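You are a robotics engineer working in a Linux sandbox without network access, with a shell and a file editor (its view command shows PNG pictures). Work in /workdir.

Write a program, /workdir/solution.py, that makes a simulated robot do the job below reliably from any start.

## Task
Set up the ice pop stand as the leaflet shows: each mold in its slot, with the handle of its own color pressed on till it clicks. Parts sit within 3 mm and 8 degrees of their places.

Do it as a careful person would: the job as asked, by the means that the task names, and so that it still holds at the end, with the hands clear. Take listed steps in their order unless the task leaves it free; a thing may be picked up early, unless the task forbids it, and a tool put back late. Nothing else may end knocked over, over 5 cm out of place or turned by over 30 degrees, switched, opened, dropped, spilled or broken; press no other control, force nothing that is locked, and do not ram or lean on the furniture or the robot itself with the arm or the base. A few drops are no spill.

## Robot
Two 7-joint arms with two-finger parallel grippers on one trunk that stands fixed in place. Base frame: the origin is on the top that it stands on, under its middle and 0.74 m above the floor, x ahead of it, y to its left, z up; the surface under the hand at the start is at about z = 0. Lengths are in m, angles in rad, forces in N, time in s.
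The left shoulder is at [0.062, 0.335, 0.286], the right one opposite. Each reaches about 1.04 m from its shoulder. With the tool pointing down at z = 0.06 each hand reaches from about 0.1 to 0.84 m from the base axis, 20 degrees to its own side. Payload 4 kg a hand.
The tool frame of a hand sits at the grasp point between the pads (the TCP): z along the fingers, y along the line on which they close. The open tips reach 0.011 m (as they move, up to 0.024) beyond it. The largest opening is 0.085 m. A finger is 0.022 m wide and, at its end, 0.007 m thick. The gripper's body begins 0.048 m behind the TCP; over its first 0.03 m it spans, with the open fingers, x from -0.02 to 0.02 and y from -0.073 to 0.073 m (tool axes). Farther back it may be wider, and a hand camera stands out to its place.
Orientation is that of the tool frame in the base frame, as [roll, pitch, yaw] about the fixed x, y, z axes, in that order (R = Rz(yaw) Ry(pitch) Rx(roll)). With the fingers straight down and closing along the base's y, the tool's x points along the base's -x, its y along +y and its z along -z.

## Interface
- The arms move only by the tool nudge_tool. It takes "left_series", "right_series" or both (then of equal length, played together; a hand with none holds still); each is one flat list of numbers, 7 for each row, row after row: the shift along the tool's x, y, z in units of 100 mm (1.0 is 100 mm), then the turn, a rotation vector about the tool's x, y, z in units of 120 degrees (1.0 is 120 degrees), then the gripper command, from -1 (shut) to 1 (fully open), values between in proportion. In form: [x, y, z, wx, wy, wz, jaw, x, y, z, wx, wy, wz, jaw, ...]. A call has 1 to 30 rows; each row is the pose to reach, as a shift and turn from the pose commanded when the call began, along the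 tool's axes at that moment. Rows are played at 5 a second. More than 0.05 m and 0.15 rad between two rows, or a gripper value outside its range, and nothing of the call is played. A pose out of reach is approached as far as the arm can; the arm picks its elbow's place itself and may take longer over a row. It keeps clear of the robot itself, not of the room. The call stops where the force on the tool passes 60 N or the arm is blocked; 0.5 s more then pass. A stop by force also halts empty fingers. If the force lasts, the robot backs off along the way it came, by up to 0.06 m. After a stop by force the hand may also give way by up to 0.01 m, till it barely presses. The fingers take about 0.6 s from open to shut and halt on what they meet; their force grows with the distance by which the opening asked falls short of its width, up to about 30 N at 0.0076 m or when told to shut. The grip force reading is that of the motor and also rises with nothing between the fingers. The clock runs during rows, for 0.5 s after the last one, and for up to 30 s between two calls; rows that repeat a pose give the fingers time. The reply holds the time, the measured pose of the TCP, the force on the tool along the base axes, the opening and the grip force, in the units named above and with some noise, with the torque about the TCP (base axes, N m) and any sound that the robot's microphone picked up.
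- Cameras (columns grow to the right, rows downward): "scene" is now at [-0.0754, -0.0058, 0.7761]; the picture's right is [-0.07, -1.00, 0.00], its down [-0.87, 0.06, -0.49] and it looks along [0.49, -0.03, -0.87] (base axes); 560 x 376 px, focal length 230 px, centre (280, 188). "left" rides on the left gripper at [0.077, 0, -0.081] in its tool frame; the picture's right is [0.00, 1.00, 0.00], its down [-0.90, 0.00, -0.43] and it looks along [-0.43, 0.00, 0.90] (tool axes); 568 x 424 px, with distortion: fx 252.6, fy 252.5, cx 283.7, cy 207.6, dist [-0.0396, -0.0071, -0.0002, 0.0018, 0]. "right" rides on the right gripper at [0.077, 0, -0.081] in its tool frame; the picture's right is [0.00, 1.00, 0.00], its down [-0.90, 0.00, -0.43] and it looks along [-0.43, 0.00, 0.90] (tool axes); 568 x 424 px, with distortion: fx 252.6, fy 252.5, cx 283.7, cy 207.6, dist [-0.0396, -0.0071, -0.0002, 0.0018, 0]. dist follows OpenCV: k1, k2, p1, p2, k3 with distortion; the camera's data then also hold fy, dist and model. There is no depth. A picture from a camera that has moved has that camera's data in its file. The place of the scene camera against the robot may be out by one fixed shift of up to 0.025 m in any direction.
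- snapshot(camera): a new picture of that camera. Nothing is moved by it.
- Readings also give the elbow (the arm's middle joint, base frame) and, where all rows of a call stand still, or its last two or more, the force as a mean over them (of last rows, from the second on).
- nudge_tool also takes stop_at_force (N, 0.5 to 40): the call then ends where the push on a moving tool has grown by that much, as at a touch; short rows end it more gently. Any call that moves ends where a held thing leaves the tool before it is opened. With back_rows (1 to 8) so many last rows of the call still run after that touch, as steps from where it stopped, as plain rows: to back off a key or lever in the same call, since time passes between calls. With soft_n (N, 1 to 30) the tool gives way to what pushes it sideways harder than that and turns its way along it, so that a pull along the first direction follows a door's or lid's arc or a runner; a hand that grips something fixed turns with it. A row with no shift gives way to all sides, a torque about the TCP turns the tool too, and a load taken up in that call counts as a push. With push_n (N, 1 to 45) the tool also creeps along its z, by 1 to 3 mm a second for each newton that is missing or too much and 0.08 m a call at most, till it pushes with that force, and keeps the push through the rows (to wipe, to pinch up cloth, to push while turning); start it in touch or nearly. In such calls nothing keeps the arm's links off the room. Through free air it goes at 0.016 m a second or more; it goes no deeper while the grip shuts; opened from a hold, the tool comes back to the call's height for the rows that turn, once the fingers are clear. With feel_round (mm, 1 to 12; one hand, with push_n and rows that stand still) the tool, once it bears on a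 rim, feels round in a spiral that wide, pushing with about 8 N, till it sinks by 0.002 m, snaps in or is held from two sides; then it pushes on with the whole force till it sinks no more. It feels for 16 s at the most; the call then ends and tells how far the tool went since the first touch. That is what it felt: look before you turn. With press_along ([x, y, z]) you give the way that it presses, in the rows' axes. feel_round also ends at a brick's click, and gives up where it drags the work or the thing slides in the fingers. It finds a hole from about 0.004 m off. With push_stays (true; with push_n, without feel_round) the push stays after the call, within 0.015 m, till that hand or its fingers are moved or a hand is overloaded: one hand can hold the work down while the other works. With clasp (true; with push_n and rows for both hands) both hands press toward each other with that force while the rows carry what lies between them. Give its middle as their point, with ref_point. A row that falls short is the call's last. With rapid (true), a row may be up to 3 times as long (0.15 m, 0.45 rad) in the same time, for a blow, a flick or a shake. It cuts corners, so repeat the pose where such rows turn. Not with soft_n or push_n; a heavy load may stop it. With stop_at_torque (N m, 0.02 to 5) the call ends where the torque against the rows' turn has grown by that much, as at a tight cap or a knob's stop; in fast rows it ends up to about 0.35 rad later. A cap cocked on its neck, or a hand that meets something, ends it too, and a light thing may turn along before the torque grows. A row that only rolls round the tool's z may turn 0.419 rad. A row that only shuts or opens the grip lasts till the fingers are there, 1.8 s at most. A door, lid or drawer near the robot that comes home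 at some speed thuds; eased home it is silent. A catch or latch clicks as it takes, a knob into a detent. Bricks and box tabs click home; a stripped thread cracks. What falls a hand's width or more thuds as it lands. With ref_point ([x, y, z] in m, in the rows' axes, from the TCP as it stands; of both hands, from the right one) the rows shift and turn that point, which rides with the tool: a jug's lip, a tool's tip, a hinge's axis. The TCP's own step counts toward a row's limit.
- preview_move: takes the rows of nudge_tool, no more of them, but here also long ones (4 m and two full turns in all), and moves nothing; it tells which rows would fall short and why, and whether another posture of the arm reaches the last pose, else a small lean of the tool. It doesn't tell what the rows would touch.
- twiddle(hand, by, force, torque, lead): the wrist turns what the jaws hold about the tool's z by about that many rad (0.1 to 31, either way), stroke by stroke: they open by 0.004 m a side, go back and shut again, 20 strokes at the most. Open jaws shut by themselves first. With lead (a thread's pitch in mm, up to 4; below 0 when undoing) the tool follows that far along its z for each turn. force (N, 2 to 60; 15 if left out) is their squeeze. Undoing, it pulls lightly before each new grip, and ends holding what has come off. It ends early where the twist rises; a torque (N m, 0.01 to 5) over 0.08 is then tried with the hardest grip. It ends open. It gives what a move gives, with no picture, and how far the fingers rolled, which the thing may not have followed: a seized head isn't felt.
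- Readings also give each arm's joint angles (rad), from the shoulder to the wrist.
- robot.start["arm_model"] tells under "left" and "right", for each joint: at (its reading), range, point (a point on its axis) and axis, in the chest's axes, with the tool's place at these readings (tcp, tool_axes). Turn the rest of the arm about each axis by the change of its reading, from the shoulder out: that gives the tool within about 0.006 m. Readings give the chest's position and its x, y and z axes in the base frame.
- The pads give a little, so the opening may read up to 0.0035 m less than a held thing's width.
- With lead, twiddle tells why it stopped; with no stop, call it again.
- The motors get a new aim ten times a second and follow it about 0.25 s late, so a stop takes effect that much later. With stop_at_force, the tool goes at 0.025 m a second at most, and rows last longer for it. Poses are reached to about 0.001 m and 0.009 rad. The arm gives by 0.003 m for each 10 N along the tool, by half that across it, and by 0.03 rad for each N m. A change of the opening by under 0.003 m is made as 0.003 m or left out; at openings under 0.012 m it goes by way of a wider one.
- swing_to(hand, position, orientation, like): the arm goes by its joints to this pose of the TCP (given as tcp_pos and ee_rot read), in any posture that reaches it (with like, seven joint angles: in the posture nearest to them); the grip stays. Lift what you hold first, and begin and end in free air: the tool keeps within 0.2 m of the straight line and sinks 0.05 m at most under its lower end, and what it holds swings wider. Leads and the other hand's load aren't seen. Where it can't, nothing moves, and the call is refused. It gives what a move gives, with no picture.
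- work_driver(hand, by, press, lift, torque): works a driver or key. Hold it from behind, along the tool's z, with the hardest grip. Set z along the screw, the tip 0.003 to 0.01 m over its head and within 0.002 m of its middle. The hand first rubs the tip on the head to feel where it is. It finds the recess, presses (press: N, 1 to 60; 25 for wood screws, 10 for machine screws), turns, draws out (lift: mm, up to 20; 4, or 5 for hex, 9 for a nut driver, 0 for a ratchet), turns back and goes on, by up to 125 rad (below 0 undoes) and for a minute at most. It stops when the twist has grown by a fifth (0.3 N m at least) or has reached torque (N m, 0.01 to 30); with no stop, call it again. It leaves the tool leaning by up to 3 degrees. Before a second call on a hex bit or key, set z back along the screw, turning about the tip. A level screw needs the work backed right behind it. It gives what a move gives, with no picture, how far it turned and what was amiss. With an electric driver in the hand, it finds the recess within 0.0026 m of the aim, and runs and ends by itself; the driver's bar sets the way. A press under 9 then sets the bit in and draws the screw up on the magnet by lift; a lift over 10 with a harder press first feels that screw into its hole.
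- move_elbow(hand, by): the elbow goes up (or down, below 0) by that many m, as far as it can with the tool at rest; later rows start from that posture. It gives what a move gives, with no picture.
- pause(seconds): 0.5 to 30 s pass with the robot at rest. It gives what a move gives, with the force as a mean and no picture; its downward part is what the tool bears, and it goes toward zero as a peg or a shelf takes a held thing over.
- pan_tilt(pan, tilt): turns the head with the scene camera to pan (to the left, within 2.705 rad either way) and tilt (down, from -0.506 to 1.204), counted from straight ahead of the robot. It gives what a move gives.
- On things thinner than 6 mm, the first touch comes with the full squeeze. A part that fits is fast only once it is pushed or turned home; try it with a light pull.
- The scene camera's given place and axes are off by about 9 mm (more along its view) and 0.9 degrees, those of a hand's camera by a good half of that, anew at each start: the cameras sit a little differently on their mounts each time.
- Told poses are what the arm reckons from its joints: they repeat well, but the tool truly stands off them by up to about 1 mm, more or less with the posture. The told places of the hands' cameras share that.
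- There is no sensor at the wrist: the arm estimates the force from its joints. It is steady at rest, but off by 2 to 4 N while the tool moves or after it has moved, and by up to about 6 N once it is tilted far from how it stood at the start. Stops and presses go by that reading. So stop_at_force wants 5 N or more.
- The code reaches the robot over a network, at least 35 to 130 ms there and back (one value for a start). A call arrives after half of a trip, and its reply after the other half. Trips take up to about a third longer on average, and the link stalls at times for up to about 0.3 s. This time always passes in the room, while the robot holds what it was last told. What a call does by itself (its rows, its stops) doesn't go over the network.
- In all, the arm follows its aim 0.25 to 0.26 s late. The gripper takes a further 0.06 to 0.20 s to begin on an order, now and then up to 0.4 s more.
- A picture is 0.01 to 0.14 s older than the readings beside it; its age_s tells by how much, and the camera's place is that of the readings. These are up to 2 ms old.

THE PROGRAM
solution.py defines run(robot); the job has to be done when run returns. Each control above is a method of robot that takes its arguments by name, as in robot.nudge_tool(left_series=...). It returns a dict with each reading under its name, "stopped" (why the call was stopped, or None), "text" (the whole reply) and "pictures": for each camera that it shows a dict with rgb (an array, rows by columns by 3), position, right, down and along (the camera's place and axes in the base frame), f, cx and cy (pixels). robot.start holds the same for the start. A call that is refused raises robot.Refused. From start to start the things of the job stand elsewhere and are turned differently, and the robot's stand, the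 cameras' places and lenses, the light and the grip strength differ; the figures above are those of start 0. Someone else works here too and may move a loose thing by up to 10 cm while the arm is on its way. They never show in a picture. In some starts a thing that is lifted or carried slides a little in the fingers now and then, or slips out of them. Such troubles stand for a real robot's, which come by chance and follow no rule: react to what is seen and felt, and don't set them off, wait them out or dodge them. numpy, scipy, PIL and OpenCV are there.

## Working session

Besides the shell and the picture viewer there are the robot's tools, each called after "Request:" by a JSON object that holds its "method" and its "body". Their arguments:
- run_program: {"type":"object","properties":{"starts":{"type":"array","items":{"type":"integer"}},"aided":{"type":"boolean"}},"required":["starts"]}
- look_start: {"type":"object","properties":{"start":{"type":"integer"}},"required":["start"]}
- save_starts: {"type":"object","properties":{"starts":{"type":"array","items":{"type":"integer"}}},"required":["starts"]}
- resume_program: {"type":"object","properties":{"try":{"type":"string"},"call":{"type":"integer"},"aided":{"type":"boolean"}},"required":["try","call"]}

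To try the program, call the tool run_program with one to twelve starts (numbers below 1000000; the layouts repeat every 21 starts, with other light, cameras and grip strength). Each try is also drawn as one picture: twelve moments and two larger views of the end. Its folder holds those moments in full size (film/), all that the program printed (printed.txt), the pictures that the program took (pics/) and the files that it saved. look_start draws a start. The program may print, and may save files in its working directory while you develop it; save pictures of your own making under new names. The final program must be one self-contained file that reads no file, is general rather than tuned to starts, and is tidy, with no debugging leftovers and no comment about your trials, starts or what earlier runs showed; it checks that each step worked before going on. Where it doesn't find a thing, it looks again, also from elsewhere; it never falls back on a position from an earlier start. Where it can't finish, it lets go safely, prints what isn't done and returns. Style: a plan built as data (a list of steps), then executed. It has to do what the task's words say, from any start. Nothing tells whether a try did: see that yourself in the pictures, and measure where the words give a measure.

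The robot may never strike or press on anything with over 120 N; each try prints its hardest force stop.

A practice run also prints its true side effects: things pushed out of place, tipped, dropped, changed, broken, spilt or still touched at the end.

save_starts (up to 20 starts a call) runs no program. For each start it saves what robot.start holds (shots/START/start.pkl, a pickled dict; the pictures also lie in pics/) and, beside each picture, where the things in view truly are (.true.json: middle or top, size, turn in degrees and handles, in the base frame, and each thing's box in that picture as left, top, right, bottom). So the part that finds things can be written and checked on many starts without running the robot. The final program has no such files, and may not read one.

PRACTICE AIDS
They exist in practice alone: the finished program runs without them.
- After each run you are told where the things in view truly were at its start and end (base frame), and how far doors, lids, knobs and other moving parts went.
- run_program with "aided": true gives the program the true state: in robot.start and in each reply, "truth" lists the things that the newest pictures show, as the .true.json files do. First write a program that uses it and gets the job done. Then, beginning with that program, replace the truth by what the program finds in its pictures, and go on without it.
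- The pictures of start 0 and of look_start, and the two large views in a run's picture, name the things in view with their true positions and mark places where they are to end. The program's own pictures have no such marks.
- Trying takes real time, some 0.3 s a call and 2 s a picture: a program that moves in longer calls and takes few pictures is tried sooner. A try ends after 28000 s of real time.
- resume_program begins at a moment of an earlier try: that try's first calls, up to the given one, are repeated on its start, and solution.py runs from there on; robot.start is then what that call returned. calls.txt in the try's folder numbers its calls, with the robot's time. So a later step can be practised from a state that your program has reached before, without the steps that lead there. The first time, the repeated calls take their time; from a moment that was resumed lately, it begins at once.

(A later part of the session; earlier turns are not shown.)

View /workdir/v/scene0.png

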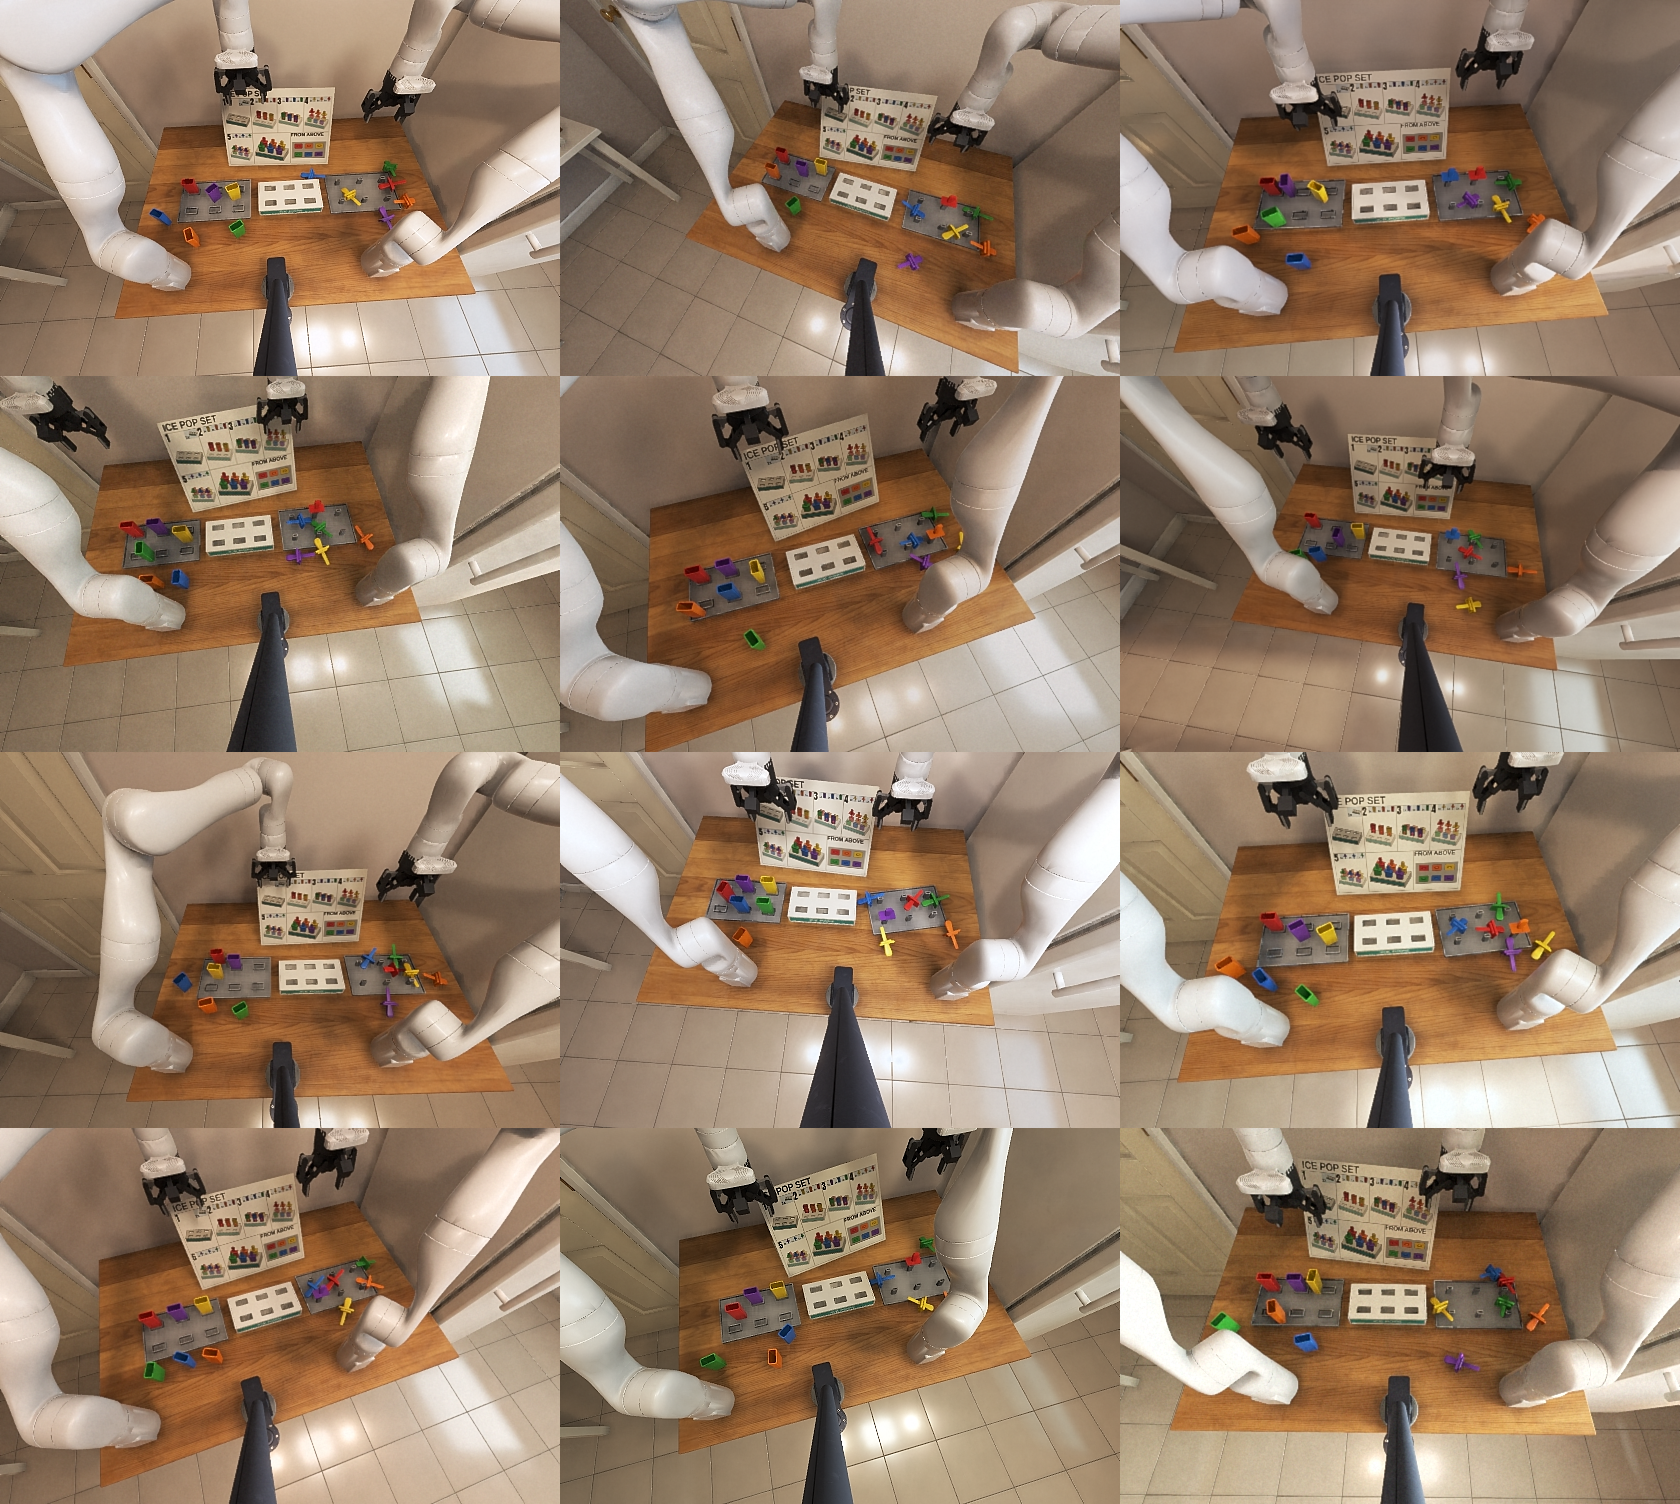

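View /workdir/v/l0.png

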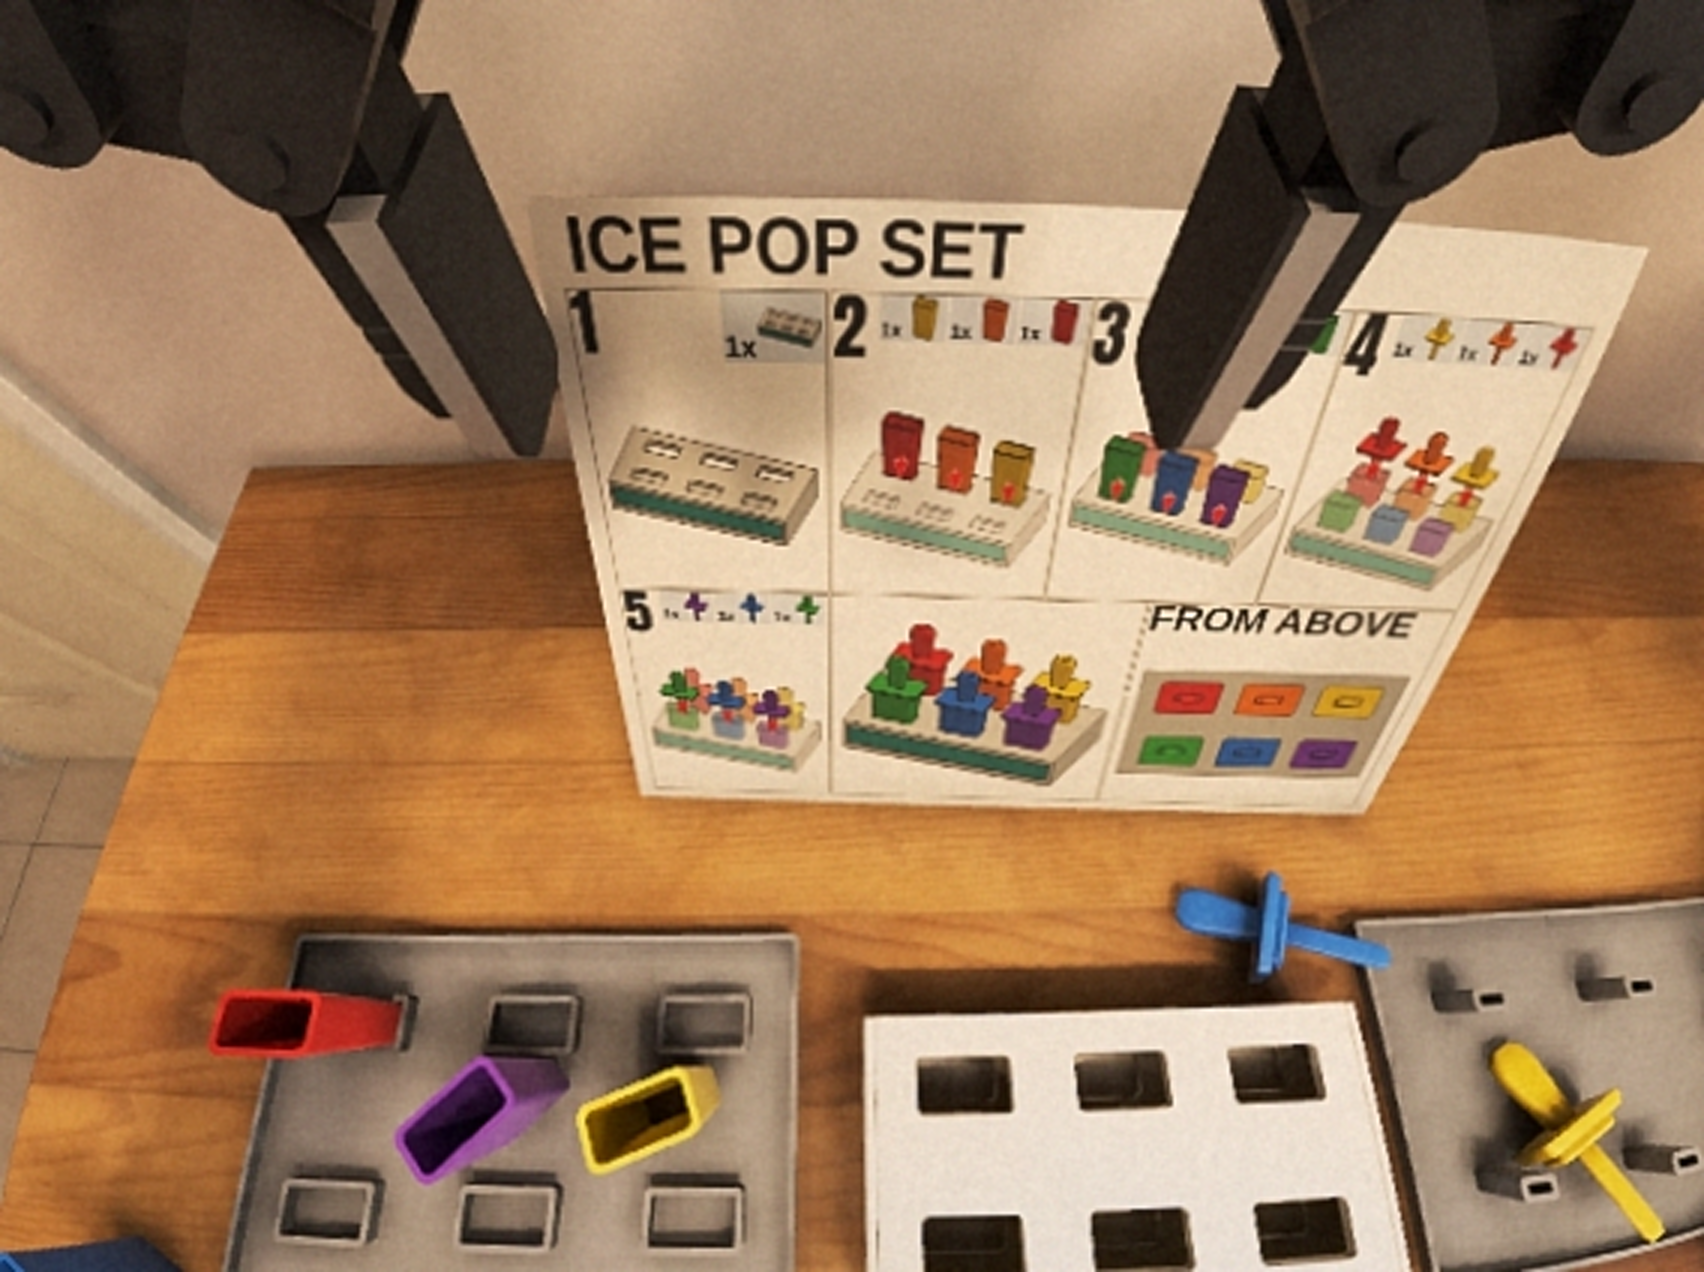

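View /workdir/v/r0.png

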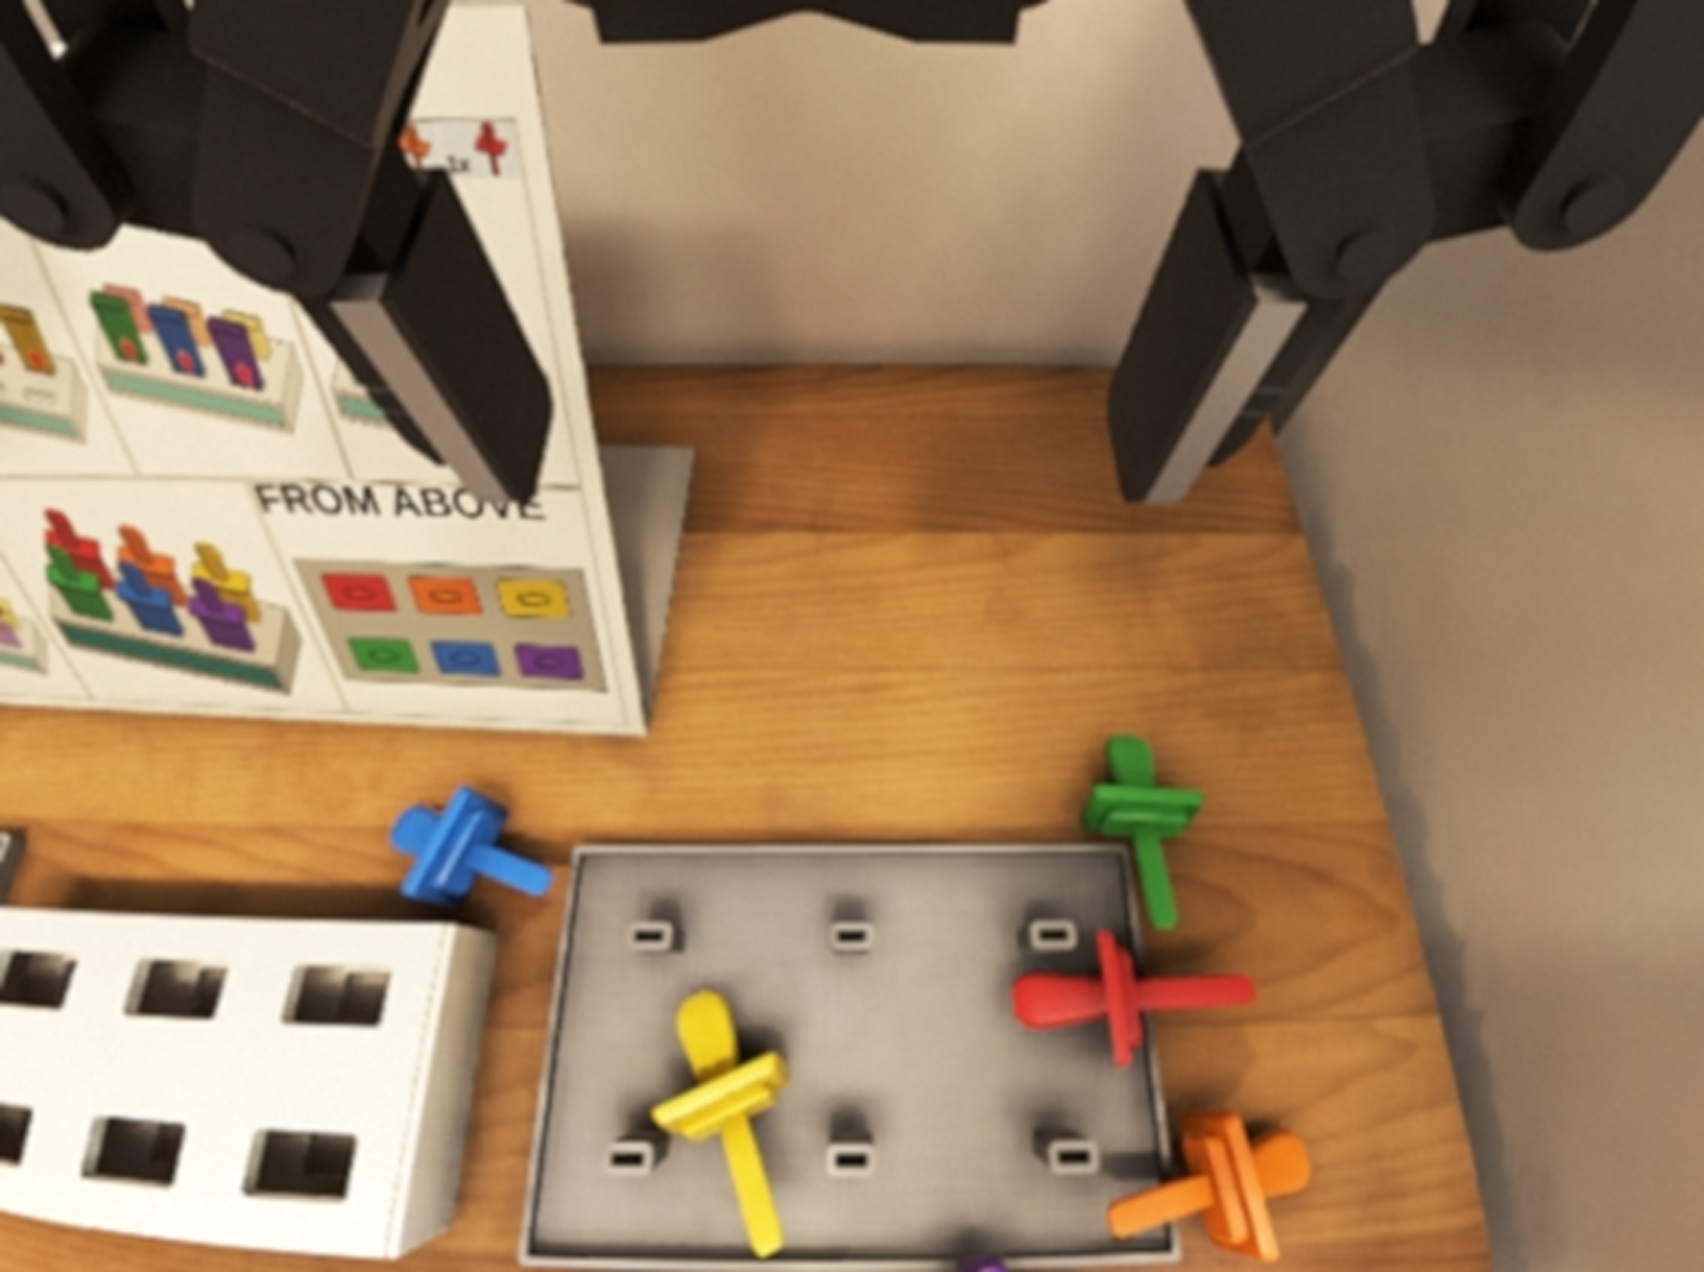

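```bash
cd /workdir; cat > solution.py <<'EOF'
import os, time, pickle, sys
import numpy as np
from scipy.spatial.transform import Rotation as Rot

def pose(r, h):
    T = np.eye(4); T[:3,:3] = Rot.from_euler('xyz', r[h+'_ee_rot']).as_matrix(); T[:3,3] = r[h+'_tcp_pos']; return T

def run(robot):
    print(os.getcwd(), os.listdir('.'), sys.path, os.cpu_count())
    print([a for a in dir(robot) if not a.startswith('_')])
    r = robot.start
    print(r.get('truth'))
    t=time.time()
    r = robot.nudge_tool(left_series=[0,0,-0.1,0,0,0,1, 0,0,-0.2,0,0,0,1])
    print(time.time()-t, r.keys(), r['text'], r['pictures'].keys())
    t=time.time()
    r = robot.snapshot(camera='left')
    print(time.time()-t, r.keys(), r['text'], r['pictures'].keys())
    t=time.time()
    r = robot.preview_move(left_series=[1,0,0,0,0,0,1, 3,2,2,0,0,0,1, 3.5,2.7,3,0,0,0,1])
    print(time.time()-t, r)
    t=time.time()
    r = robot.swing_to(hand='right', position=[0.36,-0.3,0.2], orientation=[np.pi,0,np.pi])
    print(time.time()-t, r.keys(), r['text'])
    r = robot.move_elbow(hand='right', by=0.05)
    print(time.time()-t, r['text'])
    r = robot.pause(seconds=0.5)
    print(r['text'])
    r = robot.snapshot(camera='right')
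    for j in (0.5,0,-0.5,-1):
        r = robot.nudge_tool(right_series=[0,0,0,0,0,0,j])
        print(r['text'])
        r = robot.snapshot(camera='right')
    print(r.get('truth'))
EOF
```

```text
(no output)
```

Request:
{"method": "run_program", "body": {"starts": [0], "aided": true}}

```text
start 0: the program ran to its end; ended at 12 s after 15 calls; force stops 0; side effects: none; picture: runs/003_start0/film.png
truly, at the start (base frame, m): ice pop mold middle [0.372, 0.31, 0.045], turned -90.0 degrees; ice pop mold middle [0.17, 0.28, 0.041], turned -159.0 degrees; ice pop mold middle [0.338, 0.145, 0.045], turned 111.0 degrees; ice pop mold middle [0.191, 0.126, 0.041], turned 122.0 degrees; ice pop mold middle [0.253, 0.401, 0.041], turned 64.0 degrees; ice pop mold middle [0.338, 0.22, 0.045], turned 134.0 degrees; ice pop handle middle [0.347, -0.471, 0.023], turned -178.0 degrees; ice pop handle middle [0.273, -0.496, 0.019], turned 9.0 degrees; ice pop handle middle [0.303, -0.298, 0.023], turned 114.0 degrees; ice pop handle middle [0.423, -0.49, 0.019], turned 86.0 degrees; ice pop handle middle [0.41, -0.166, 0.019], turned -20.0 degrees; ice pop handle middle [0.203, -0.411, 0.014], turned 108.0 degrees; parts tray middle [0.33, -0.348, 0.018], turned -90.0 degrees; leaflet middle [0.579, -0.034, 0.133], turned -92.0 degrees; ice pop stand middle [0.315, -0.063, 0.024], turned -90.0 degrees; parts tray middle [0.33, 0.222, 0.007], turned -90.0 degrees
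truly, at the end (base frame, m): ice pop mold middle [0.372, 0.31, 0.045], turned -90.0 degrees; ice pop mold middle [0.17, 0.28, 0.041], turned -159.0 degrees; ice pop mold middle [0.338, 0.145, 0.045], turned 111.0 degrees; ice pop mold middle [0.191, 0.126, 0.041], turned 122.0 degrees; ice pop mold middle [0.253, 0.401, 0.041], turned 64.0 degrees; ice pop mold middle [0.338, 0.22, 0.045], turned 134.0 degrees; ice pop handle middle [0.347, -0.471, 0.023], turned -178.0 degrees; ice pop handle middle [0.273, -0.496, 0.019], turned 9.0 degrees; ice pop handle middle [0.303, -0.298, 0.023], turned 114.0 degrees; ice pop handle middle [0.423, -0.49, 0.019], turned 86.0 degrees; ice pop handle middle [0.41, -0.166, 0.019], turned -20.0 degrees; ice pop handle middle [0.203, -0.411, 0.014], turned 108.0 degrees; parts tray middle [0.33, -0.348, 0.018], turned -90.0 degrees; ice pop stand middle [0.315, -0.063, 0.024], turned -90.0 degrees; leaflet middle [0.579, -0.034, 0.133], turned -92.0 degrees; parts tray middle [0.33, 0.222, 0.007], turned -90.0 degrees
 a turn about the tool's z of: [6.109, -1.571]
chest position: [0.0, -0.0, 0.2858]
chest axes: [[1.0, 0.0, 0.0], [0.0, 1.0, 0.0], [0.0, 0.0, 1.0]]
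head pan, tilt: [-0.068, 1.054]
[{'name': 'ice pop mold', 'centre': [0.372, 0.31, 0.045], 'size': [0.046, 0.026, 0.082], 'yaw': -90.0, 'tilt': 0, 'foot_top_z': [0.004, 0.086]}, {'name': 'ice pop mold', 'centre': [0.17, 0.28, 0.041], 'size': [0.046, 0.026, 0.082], 'yaw': -159.0, 'tilt': 0, 'foot_top_z': [0.0, 0.082]}, {'name': 'ice pop mold', 'centre': [0.338, 0.145, 0.045], 'size': [0.046, 0.026, 0.082], 'yaw': 111.0, 'tilt': 0, 'foot_top_z': [0.004, 0.086]}, {'name': 'ice pop mold', 'centre': [0.191, 0.126, 0.041], 'size': [0.046, 0.026, 0.082], 'yaw': 122.0, 'tilt': 0, 'foot_top_z': [0.0, 0.082]}, {'name': 'ice pop mold', 'centre': [0.253, 0.401, 0.041], 'size': [0.046, 0.026, 0.082], 'yaw': 64.0, 'tilt': 0, 'foot_top_z': [0.0, 0.082]}, {'name': 'ice pop mold', 'centre': [0.338, 0.22, 0.045], 'size': [0.046, 0.026, 0.082], 'yaw': 134.0, 'tilt': 0, 'foot_top_z': [0.004, 0.086]}, {'name': 'ice pop handle', 'centre': [0.347, -0.471, 0.023], 'size': [0.054, 0.034, 0.102], 'yaw': -178.0, 'tilt': 108, 'foot_top_z': [-0.008, 0.055]}, {'name': 'ice pop handle', 'centre': [0.273, -0.496, 0.019], 'size': [0.054, 0.034, 0.102], 'yaw': 9.0, 'tilt': 108, 'foot_top_z': [-0.012, 0.051]}, {'name': 'ice pop handle', 'centre': [0.303, -0.298, 0.023], 'size': [0.054, 0.034, 0.102], 'yaw': 114.0, 'tilt': 108, 'foot_top_z': [-0.008, 0.055]}, {'name': 'ice pop handle', 'centre': [0.423, -0.49, 0.019], 'size': [0.054, 0.034, 0.102], 'yaw': 86.0, 'tilt': 108, 'foot_top_z': [-0.012, 0.051]}, {'name': 'ice pop handle', 'centre': [0.41, -0.166, 0.019], 'size': [0.054, 0.034, 0.102], 'yaw': -20.0, 'tilt': 108, 'foot_top_z': [-0.012, 0.051]}, {'name': 'ice pop handle', 'centre': [0.203, -0.411, 0.014], 'size': [0.054, 0.034, 0.102], 'yaw': 108.0, 'tilt': 75, 'foot_top_z': [-0.015, 0.044]}, {'name':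 'parts tray', 'centre': [0.33, -0.348, 0.018], 'size': [0.27, 0.17, 0.036], 'yaw': -90.0, 'tilt': 0, 'foot_top_z': [0.0, 0.036]}, {'name': 'ice pop stand', 'centre': [0.315, -0.063, 0.024], 'size': [0.234, 0.12, 0.048], 'yaw': -90.0, 'tilt': 0, 'foot_top_z': [0.0, 0.048]}, {'name': 'leaflet', 'centre': [0.579, -0.034, 0.133], 'size': [0.42, 0.193, 0.265], 'yaw': -92.0, 'tilt': 0, 'foot_top_z': [0.0, 0.265]}, {'name': 'parts tray', 'centre': [0.33, 0.222, 0.007], 'size': [0.27, 0.17, 0.014], 'yaw': -90.0, 'tilt': 0, 'foot_top_z': [0.0, 0.014]}]
```

```bash
cd /workdir; ls -R runs | head -60; cat runs/003_start0/calls.txt; grep -v "^\[{" runs/003_start0/printed.txt | cut -c1-1500 | head -150
```

```text
runs:
003_start0

runs/003_start0:
calls.txt
film
film.png
pics
printed.txt
solution.py

runs/003_start0/film:
00_0s.png
01_0s.png
02_5s.png
03_5s.png
04_5s.png
05_5s.png
06_10s.png
07_10s.png
08_10s.png
09_10s.png
10_12s.png
11_12s.png

runs/003_start0/pics:
000_left.json
000_left.png
000_right.json
000_right.png
000_scene.json
000_scene.png
002_left.json
002_left.png
008_right.json
008_right.png
010_right.json
010_right.png
012_right.json
012_right.png
014_right.json
014_right.png
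017_right.json
017_right.png
1 1.0 s nudge_tool
2 1.1 s snapshot
3 1.3 s preview_move
4 3.5 s swing_to
5 5.4 s move_elbow
6 6.6 s pause
7 6.7 s snapshot
8 7.8 s nudge_tool
9 7.9 s snapshot
10 8.9 s nudge_tool
11 9.1 s snapshot
12 10.3 s nudge_tool
13 10.5 s snapshot
14 11.7 s nudge_tool
15 11.9 s snapshot
['Refused', 'start']
0.33193016052246094 dict_keys(['stopped', 'text', 'clock', 'left_tcp_pos', 'left_ee_rot', 'left_ft_force', 'left_ft_torque', 'left_finger_gap', 'left_grasp_force', 'left_joint angles', 'left_elbow', 'right_tcp_pos', 'right_ee_rot', 'right_ft_force', 'right_ft_torque', 'right_finger_gap', 'right_grasp_force', 'right_joint angles', 'right_elbow', "left joints allow a turn about the tool's z of", 'chest position', 'chest axes', 'head pan, tilt', 'truth', 'pictures']) clock: 1.0
left_tcp_pos: [0.4558, 0.0586, 0.3843]
left_ee_rot: [-3.14, 0.002, 3.141]
left_ft_force: [0.6, 0.2, 0.0]
left_ft_torque: [0.01, 0.06, -0.22]
left_finger_gap: 0.0852
left_grasp_force: 0.0
left_joint angles: [0.417, 0.426, -0.316, 1.089, 0.129, 1.642, 2.443]
left_elbow: [0.2191, 0.265, 0.67]
right_tcp_pos: [0.4206, -0.3445, 0.3062]
right_ee_rot: [-3.142, 0.0, 3.14]
right_ft_force: [0.1, 0.1, 0.0]
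right_ft_torque: [-0.01, 0.01, 0.0]
right_finger_gap: 0.0852
right_grasp_force: 0.2
right_joint angles: [-1.012, 0.661, -1.665, 1.684, 0.658, 1.539, 2.438]
right_elbow: [0.1839, -0.552, 0.622]
left joints allow a turn about the tool's z of: [0.698, -5.934]
chest position: [0.0, -0.0, 0.2858]
chest axes: [[1.0, 0.0, 0.0], [0.0, 1.0, 0.0], [0.0, 0.0, 1.0]]
head pan, tilt: [-0.068, 1.054] dict_keys([])
0.4462273120880127 dict_keys(['stopped', 'text', 'taken', 'truth', 'pictures']) taken dict_keys(['left'])
0.2756962776184082 {'stopped': None, 'text': "left hand would fall short: row 2, 3 (row 2: the arm would meet the robot's body; short by 0.012 m and 0.0 rad; no clear posture reaches the last pose from here)", 'left hand would fall short': "row 2, 3 (row 2: the arm would meet the robot's body; short by 0.012 m and 0.0 rad; no clear posture reaches the last pose from here)", 'truth': [{'name': 'ice pop mold', 'centre': [0.372, 0.31, 0.045], 'size': [0.046, 0.026, 0.082], 'yaw': -90.0, 'tilt': 0, 'foot_top_z': [0.004, 0.086]}, {'name': 'ice pop mold', 'centre': [0.17, 0.28, 0.041], 'size': [0.046, 0.026, 0.082], 'yaw': -159.0, 'tilt': 0, 'foot_top_z': [0.0, 0.082]}, {'name': 'ice pop mold', 'centre': [0.338, 0.145, 0.045], 'size': [0.046, 0.026, 0.082], 'yaw': 111.0, 'tilt': 0, 'foot_top_z': [0.004, 0.086]}, {'name': 'ice pop mold', 'centre': [0.191, 0.126, 0.041], 'size': [0.046, 0.026, 0.082], 'yaw': 122.0, 'tilt': 0, 'foot_top_z': [0.0, 0.082]}, {'name': 'ice pop mold', 'centre': [0.253, 0.401, 0.041], 'size': [0.046, 0.026, 0.082], 'yaw': 64.0, 'tilt': 0, 'foot_top_z': [0.0, 0.082]}, {'name': 'ice pop mold', 'centre': [0.338, 0.22, 0.045], 'size': [0.046, 0.026, 0.082], 'yaw': 134.0, 'tilt': 0, 'foot_top_z': [0.004, 0.086]}, {'name': 'ice pop handle', 'centre': [0.347,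 -0.471, 0.023], 'size': [0.054, 0.034, 0.102], 'yaw': -178.0, 'tilt': 108, 'foot_top_z': [-0.008, 0.055]}, {'name': 'ice pop handle', 'centre': [0.273, -0.496, 0.019], 'size': [0.054, 0.034, 0.102], 'yaw': 9.
0.7616269588470459 dict_keys(['stopped', 'text', 'clock', 'left_tcp_pos', 'left_ee_rot', 'left_ft_force', 'left_ft_torque', 'left_finger_gap', 'left_grasp_force', 'left_joint angles', 'left_elbow', 'right_tcp_pos', 'right_ee_rot', 'right_ft_force', 'right_ft_torque', 'right_finger_gap', 'right_grasp_force', 'right_joint angles', 'right_elbow', 'chest position', 'chest axes', 'head pan, tilt', 'truth', 'pictures']) clock: 3.5
left_tcp_pos: [0.456, 0.0587, 0.384]
left_ee_rot: [-3.14, 0.0, 3.141]
left_ft_force: [0.6, 0.2, 0.0]
left_ft_torque: [0.0, 0.07, -0.19]
left_finger_gap: 0.0852
left_grasp_force: 0.1
left_joint angles: [0.417, 0.426, -0.316, 1.089, 0.129, 1.644, 2.443]
left_elbow: [0.2198, 0.2652, 0.6702]
right_tcp_pos: [0.3596, -0.2995, 0.1999]
right_ee_rot: [-3.138, 0.003, 3.139]
right_ft_force: [-1.0, -0.2, -0.2]
right_ft_torque: [0.01, -0.19, 0.0]
right_finger_gap: 0.0852
right_grasp_force: 0.1
right_joint angles: [-0.962, 0.543, -1.491, 2.082, 0.623, 1.098, 2.309]
right_elbow: [0.172, -0.5097, 0.649]
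chest position: [0.0, -0.0, 0.2858]
chest axes: [[1.0, 0.0, 0.0], [0.0, 1.0, 0.0], [0.0, 0.0, 1.0]]
head pan, tilt: [-0.068, 1.054]
1.261211633682251 clock: 5.4
left_tcp_pos: [0.456, 0.0587, 0.3839]
left_ee_rot: [-3.14, 0.0, 3.141]
left_ft_force: [0.7, 0.2, -0.1]
left_ft_torque: [0.0, 0.08, -0.21]
left_finger_gap: 0.0852
left_grasp_force: 0.1
left_joint angles: [0.417, 0.428, -0.316, 1.089, 0.129, 1.644, 2.443]
left_elbow: [0.2198, 0.2652, 0.6702]
right_tcp_pos: [0.3599, -0.2997, 0.1999]
right_ee_rot: [-3.138, 0.003, 3.139]
right_ft_force: [-0.4, -0.2, 0.5]
right_ft_torque: [0.02, -0.09, 0.1]
right_finger_gap: 0.0852
right_grasp_force: 0.1
right_joint angles: [-0.742, 0.25, -0.995, 2.086, 0.265, 0.934, 2.742]
right_elbow: [0.1271, -0.4029, 0.695]
chest position: [0.0, -0.0, 0.2858]
chest axes: [[1.0, 0.0, 0.0], [0.0, 1.0, 0.0], [0.0, 0.0, 1.0]]
head pan, tilt: [-0.068, 1.054]
clock: 6.6
left_tcp_pos: [0.456, 0.0587, 0.384]
left_ee_rot: [-3.14, 0.0, 3.141]
left_ft_force: [0.6, 0.2, 0.0]
left_mean force: [0.64, 0.2, -0.03]
left_ft_torque: [0.01, 0.07, -0.2]
left_finger_gap: 0.0852
left_grasp_force: 0.0
left_joint angles: [0.417, 0.426, -0.316, 1.089, 0.129, 1.644, 2.443]
left_elbow: [0.2198, 0.2652, 0.6702]
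right_tcp_pos: [0.3599, -0.2997, 0.1998]
right_ee_rot: [-3.139, 0.003, 3.139]
right_ft_force: [-0.4, -0.2, 0.5]
right_mean force: [-0.44, -0.19, 0.46]
right_ft_torque: [0.02, -0.08, 0.1]
right_finger_gap: 0.0852
right_grasp_force: 0.0
right_joint angles: [-0.744, 0.25, -0.997, 2.086, 0.265, 0.934, 2.742]
right_elbow: [0.1271, -0.4029, 0.695]
chest position: [0.0, -0.0, 0.2858]
chest axes: [[1.0, 0.0, 0.0], [0.0, 1.0, 0.0], [0.0, 0.0, 1.0]]
head pan, tilt: [-0.068, 1.054]
clock: 7.8
left_tcp_pos: [0.456, 0.0587, 0.3839]
left_ee_rot: [-3.14, 0.0, 3.141]
left_ft_force: [0.6, 0.2, 0.0]
left_mean force: [0.65, 0.19, -0.02]
left_ft_torque: [-0.01, 0.09, -0.19]
left_finger_gap: 0.0852
left_grasp_force: 0.0
left_joint angles: [0.417, 0.426, -0.316, 1.089, 0.129, 1.644, 2.443]
left_elbow: [0.2198, 0.2652, 0.6702]
right_tcp_pos: [0.3599, -0.2997, 0.1998]
right_ee_rot: [-3.139, 0.003, 3.139]
right_ft_force: [-0.5, -0.2, 0.4]
right_mean force: [-0.45, -0.2, 0.45]
right_ft_torque: [0.04, -0.08, 0.11]
right_finger_gap: 0.0644
right_grasp_force: 0.0
right_joint angles: [-0.744, 0.25, -0.995, 2.086, 0.265, 0.932, 2.742]
right_elbow: [0.1271, -0.4029, 0.695]
right joints allow a turn about the tool's z of: [6.109, -1.571]
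chest position: [0.0, -0.0, 0.2858]
chest axes: [[1.0, 0.0, 0.0], [0.0, 1.0, 0.0], [0.0, 0.0, 1.0]]
head pan, tilt: [-0.068, 1.054]
clock: 8.9
left_tcp_pos: [0.456, 0.0587, 0.3839]
left_ee_rot: [-3.14, 0.0, 3.141]
left_ft_force: [0.6, 0.2, 0.0]
left_mean force: [0.65, 0.2, -0.02]
left_ft_torque: [-0.01, 0.09, -0.2]
left_finger_gap: 0.0852
left_grasp_force: 0.0
left_joint angles: [0.417, 0.426, -0.316, 1.089, 0.129, 1.644, 2.443]
left_elbow: [0.2198, 0.2652, 0.6702]
right_tcp_pos: [0.3599, -0.2997, 0.1998]
right_ee_rot: [-3.139, 0.003, 3.139]
right_ft_force: [-0.4, -0.2, 0.5]
right_mean force: [-0.46, -0.22, 0.44]
right_ft_torque: [0.03, -0.08, 0.1]
right_finger_gap: 0.0424
right_grasp_force: 0.0
right_joint angles: [-0.744, 0.25, -0.995, 2.086, 0.265, 0.932, 2.742]
right_elbow: [0.1271, -0.4029, 0.695]
right joints allow a turn about the tool's z of: [6.109, -1.571]
chest position: [0.0, -0.0, 0.2858]
chest axes: [[1.0, 0.0, 0.0], [0.0, 1.0, 0.0], [0.0, 0.0, 1.0]]
head pan, tilt: [-0.068, 1.054]
clock: 10.3
left_tcp_pos: [0.456, 0.0587, 0.3839]
left_ee_rot: [-3.14, 0.0, 3.141]
left_ft_force: [0.6, 0.2, 0.0]
left_mean force: [0.64, 0.18, -0.04]
left_ft_torque: [0.0, 0.08, -0.19]
left_finger_gap: 0.0852
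left_grasp_force: 0.0
left_joint angles: [0.417, 0.426, -0.316, 1.089, 0.129, 1.644, 2.443]
left_elbow: [0.2198, 0.2652, 0.6702]
right_tcp_pos: [0.3599, -0.2997, 0.1997]
right_ee_rot: [-3.139, 0.003, 3.139]
right_ft_force: [-0.5, -0.2, 0.4]
right_mean force: [-0.46, -0.21, 0.44]
right_ft_torque: [0.03, -0.08, 0.09]
right_finger_gap: 0.0212
right_grasp_force: 0.0
```

```bash
cd /workdir; cat > kin_check.py <<'EOF'
import pickle, numpy as np
from scipy.spatial.transform import Rotation as Rot
np.set_printoptions(precision=4, suppress=True, linewidth=160)
S=[pickle.load(open(f'shots/{i}/start.pkl','rb')) for i in range(21)]
def fk(m,q):
    T=np.eye(4); P=[];A=[]
    for a,p,d in zip(m['axis'],m['point'],np.array(q)-m['at']):
        a=np.array(a)/np.linalg.norm(a); p=np.array(p)
        P.append(T[:3,:3]@p+T[:3,3]); A.append(T[:3,:3]@a)
        R=Rot.from_rotvec(a*d).as_matrix(); M=np.eye(4); M[:3,:3]=R; M[:3,3]=p-R@p; T=T@M
    return T[:3,:3]@m['tcp']+T[:3,3], T[:3,:3]@np.array(m['tool_axes']).T, np.array(P),np.array(A)
for h in ('left','right'):
    for i in (0,5):
        p,R,P,A=fk(S[i]['arm_model'][h],np.zeros(7)); print(h,i,p,R.round(3).tolist()); print(np.c_[P,A])
    for s in S:
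        p,R,P,A=fk(S[0]['arm_model'][h],s[h+'_joint angles'])
        print(np.array(s[h+'_joint angles']), np.array(s[h+'_tcp_pos']), (p+s['chest position']-s[h+'_tcp_pos'])*1000, s['head pan, tilt'], s['pictures'][h]['f'], s['pictures']['scene']['f'])
EOF
python3 kin_check.py
```

```text
left 0 [0.0601 0.3287 1.0447] [[-1.0, -0.0, 0.0], [0.0, -1.0, -0.0], [0.0, -0.0, 1.0]]
[[ 0.06    0.33   -0.1283  0.      0.     -1.    ]
 [ 0.06    0.3354  0.     -0.0001  1.      0.    ]
 [ 0.06    0.3418  0.2104  0.0001 -0.      1.    ]
 [ 0.06    0.3353  0.4208 -0.      1.      0.    ]
 [ 0.06    0.329   0.6293  0.0001 -0.      1.    ]
 [ 0.06    0.3288  0.7352  0.0001  1.      0.    ]
 [ 0.0601  0.3287  0.9026  0.0001 -0.      1.    ]]
left 5 [0.0599 0.3286 1.0447] [[-1.0, -0.0, -0.0], [0.0, -1.0, 0.0], [-0.0, 0.0, 1.0]]
[[ 0.06    0.33   -0.1283  0.      0.     -1.    ]
 [ 0.06    0.3354  0.      0.0001  1.      0.    ]
 [ 0.0599  0.3418  0.2104 -0.0001 -0.      1.    ]
 [ 0.0599  0.3354  0.4208  0.      1.      0.    ]
 [ 0.06    0.329   0.6293 -0.0001  0.      1.    ]
 [ 0.06    0.3288  0.7352  0.0001  1.     -0.    ]
 [ 0.06    0.3286  0.9026 -0.      0.0001  1.    ]]
[ 0.414  0.426 -0.314  1.154  0.127  1.58   2.442] [0.4562 0.0582 0.3642] [-0.5015 -0.1786 -0.2151] [-0.068, 1.054] 252.6 229.8
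[-0.654  0.522 -1.196  1.616  0.496  1.346  2.531] [0.4653 0.2812 0.2773] [ 0.1312 -0.4501 -0.1919] [0.339, 1.045] 252.6 217.6
[-0.147  0.365 -0.777  1.653  0.269  1.234  2.456] [0.4293 0.1652 0.2686] [-0.1116 -0.0378  0.0736] [-0.082, 1.072] 252.6 271.6
[ 0.164  0.41   0.653  1.464 -0.251  1.353 -2.639] [0.5018 0.4504 0.2905] [-0.3182 -0.0468  0.3495] [-0.122, 1.201] 252.6 228.4
[ 0.569  0.548 -0.284  0.956  0.147  1.655  2.34 ] [ 0.4597 -0.012   0.3639] [-0.2983 -0.075  -0.2547] [-0.295, 1.091] 252.6 256.9
[ 0.211  0.251  0.651  1.621 -0.157  1.321 -2.679] [0.4429 0.4436 0.3047] [ 0.1553  0.1995 -0.0809] [0.157, 1.143] 252.6 211.9
[ 0.452  0.696 -0.284  0.96   0.182  1.506  2.457] [0.5432 0.0143 0.2808] [0.1778 0.0693 0.5506] [-0.026, 0.958] 252.6 222.5
[-0.585  0.328 -1.196  1.642  0.309  1.384  2.491] [0.405  0.2165 0.3204] [ 0.1002  0.1379 -0.1122] [0.051, 1.201] 252.6 245.9
[-0.112  0.312 -0.759  1.421  0.215  1.492  2.501] [0.4315 0.1591 0.3547] [-0.047  -0.0237  0.2449] [-0.054, 1.107] 252.6 278.9
[ 0.374  0.653 -0.354  0.983  0.215  1.534  2.475] [0.5424 0.0435 0.3022] [ 0.2399 -0.4524  0.2552] [-0.307, 1.096] 252.6 243.4
[ 0.337  0.407 -0.353  1.358  0.141  1.4    2.452] [0.4531 0.0794 0.3114] [-0.0479  0.0121 -0.1456] [-0.239, 1.164] 252.6 243.1
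[-0.756  0.353 -1.335  1.765  0.358  1.307  2.48 ] [0.3909 0.2421 0.2938] [ 0.4181  0.0723 -0.244 ] [0.019, 1.147] 252.6 268.2
[ 0.342  0.649 -0.401  0.993  0.239  1.538  2.466] [0.5414 0.0487 0.3042] [0.0647 0.5597 0.4854] [-0.248, 1.03] 252.6 270.4
[ 0.325  0.464 -0.403  1.454  0.185  1.26   2.4  ] [0.4545 0.0678 0.2585] [-0.5004 -0.3583  0.6313] [-0.164, 1.152] 252.6 219.1
[ 0.459  0.7   -0.286  0.913  0.183  1.55   2.456] [0.5434 0.012  0.2941] [ 0.2411 -0.1812 -0.4192] [-0.333, 1.129] 252.6 275.2
[ 0.606  0.476 -0.098  1.056  0.045  1.611  2.452] [0.4592 0.0202 0.3636] [-0.2694 -0.7996  0.1405] [-0.038, 1.052] 252.6 220.8
[ 0.618  0.489 -0.098  1.035  0.045  1.62   2.442] [0.4593 0.0125 0.3641] [-0.6089 -0.4386 -0.5616] [-0.204, 1.122] 252.6 215.2
[ 0.553  0.403 -0.065  1.169  0.024  1.569  2.529] [0.4559 0.0616 0.3636] [ 0.4902 -0.4502  0.023 ] [-0.372, 1.148] 252.6 224.0
[-0.63   0.454 -1.108  1.58   0.414  1.365  2.616] [0.4639 0.2835 0.2954] [ 0.0477  0.3832 -0.0104] [-0.119, 1.107] 252.6 220.7
[ 0.34   0.234 -0.428  1.529  0.093  1.401  2.363] [0.3668 0.0816 0.3334] [ 0.3761  0.046  -0.0803] [-0.112, 1.107] 252.6 238.4
[ 0.035  0.618  0.792  1.318 -0.435  1.379 -2.398] [0.5387 0.5329 0.2541] [ 0.2221 -0.7726  0.2638] [0.175, 1.108] 252.6 276.3
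right 0 [ 0.0601 -0.3287  1.0447] [[-1.0, -0.0, -0.0], [0.0, -1.0, 0.0], [-0.0, 0.0, 1.0]]
[[ 0.06   -0.33   -0.1283  0.      0.      1.    ]
 [ 0.0599 -0.3354  0.      0.0001  1.      0.    ]
 [ 0.0599 -0.3418  0.2104 -0.     -0.     -1.    ]
 [ 0.06   -0.3354  0.4209  0.0001  1.      0.    ]
 [ 0.06   -0.329   0.6293  0.0001 -0.     -1.    ]
 [ 0.06   -0.3289  0.7352  0.0001  1.     -0.    ]
 [ 0.0601 -0.3287  0.9026  0.0001 -0.0001 -1.    ]]
right 5 [ 0.0602 -0.3287  1.0447] [[-1.0, -0.0, 0.0], [0.0, -1.0, -0.0], [0.0, -0.0, 1.0]]
[[ 0.06   -0.33   -0.1283  0.      0.      1.    ]
 [ 0.06   -0.3353 -0.      0.      1.      0.    ]
 [ 0.06   -0.3418  0.2104 -0.      0.     -1.    ]
 [ 0.06   -0.3354  0.4208 -0.      1.      0.    ]
 [ 0.06   -0.329   0.6293 -0.0001  0.0001 -1.    ]
 [ 0.0601 -0.3289  0.7352  0.0001  1.      0.0001]
 [ 0.0602 -0.3287  0.9026 -0.0001  0.0001 -1.    ]]
[-1.014  0.661 -1.665  1.684  0.658  1.539  2.438] [ 0.4206 -0.3445  0.3062] [-0.3887 -0.3111  0.046 ] [-0.068, 1.054] 252.6 229.8
[ 0.093  0.407 -0.592  1.555  0.234  1.253  2.423] [ 0.4437 -0.1194  0.2673] [-0.8461  0.1713 -0.6739] [0.339, 1.045] 252.6 217.6
[-0.602  0.522 -1.244  1.447  0.494  1.518  2.517] [ 0.4747 -0.2649  0.3309] [ 0.2576 -0.789  -0.1294] [-0.082, 1.072] 252.6 271.6
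[ 0.195  0.618 -0.49   1.234  0.283  1.356  2.473] [ 0.5356 -0.0934  0.2559] [ 0.0173 -0.6872 -0.2005] [-0.122, 1.201] 252.6 228.4
[ 0.11   0.356  0.724  1.52  -0.239  1.356 -2.508] [ 0.4617 -0.4969  0.301 ] [-0.3054  0.0593 -0.2472] [-0.295, 1.091] 252.6 256.9
[ 0.693  0.316 -0.086  1.506  0.028  1.321  2.36 ] [ 0.3751 -0.0317  0.2988] [ 0.1105 -0.0717  0.0072] [0.157, 1.143] 252.6 211.9
[-1.038  0.646 -1.703  1.637  0.639  1.597  2.466] [ 0.4164 -0.349   0.3283] [ 0.049   0.2509 -0.1186] [-0.026, 0.958] 252.6 222.5
[ 0.058  0.398 -0.635  1.529  0.243  1.295  2.421] [ 0.4428 -0.1226  0.2812] [-0.1096 -0.3515  0.0215] [0.051, 1.201] 252.6 245.9
[-0.682  0.527 -1.326  1.461  0.51   1.541  2.522] [ 0.466  -0.279   0.3382] [ 0.5207 -0.2205 -0.2106] [-0.054, 1.107] 252.6 278.9
[-0.927  0.504 -1.496  1.515  0.504  1.583  2.592] [ 0.4351 -0.3259  0.3549] [-0.3904  0.4089 -0.0797] [-0.307, 1.096] 252.6 243.4
[ 0.609  0.44   1.225  1.511 -0.414  1.482 -2.52 ] [ 0.4744 -0.4098  0.3239] [-0.1396  0.2743 -0.2888] [-0.239, 1.164] 252.6 243.1
[ 0.127  0.391 -0.574  1.457  0.216  1.356  2.429] [ 0.4458 -0.1112  0.3007] [-0.0847  0.0204  0.3025] [0.019, 1.147] 252.6 268.2
[ 0.11   0.459  0.738  1.456 -0.312  1.346 -2.498] [ 0.4989 -0.4945  0.2798] [-0.5156 -0.1985 -0.2401] [-0.248, 1.03] 252.6 270.4
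[-0.956  0.588 -1.592  1.581  0.586  1.571  2.505] [ 0.4314 -0.3307  0.3345] [-0.0076  0.3676  0.1072] [-0.164, 1.152] 252.6 219.1
[ 0.487  0.496  1.121  1.628 -0.457  1.309 -2.435] [ 0.4801 -0.4346  0.2606] [-0.23   -0.8928 -0.4163] [-0.333, 1.129] 252.6 275.2
[-1.012  0.675 -1.662  1.71   0.674  1.517  2.426] [ 0.4198 -0.3446  0.2959] [ 0.5131 -0.1631  0.5975] [-0.038, 1.052] 252.6 220.8
[-1.894 -0.674 -1.07   1.695 -0.593  1.772 -2.344] [ 0.3559 -0.2918  0.3611] [-0.1385  0.1684 -0.0405] [-0.204, 1.122] 252.6 215.2
[-0.995  0.644 -1.662  1.641  0.642  1.569  2.452] [ 0.4241 -0.3405  0.32  ] [-0.4691  0.4814  0.0285] [-0.372, 1.148] 252.6 224.0
[-0.401  0.562 -1.052  1.492  0.49   1.372  2.461] [ 0.4949 -0.2242  0.2764] [-0.1409  0.206   0.0839] [-0.119, 1.107] 252.6 220.7
[-0.49   0.531 -1.159  1.41   0.483  1.506  2.496] [ 0.4871 -0.242   0.3259] [ 0.1534  0.0543 -0.3478] [-0.112, 1.107] 252.6 238.4
[ 0.77   0.346 -0.024  1.461  0.009  1.332  2.347] [ 0.3758 -0.0112  0.2985] [ 0.2842 -0.2864  0.4153] [0.175, 1.108] 252.6 276.3
```

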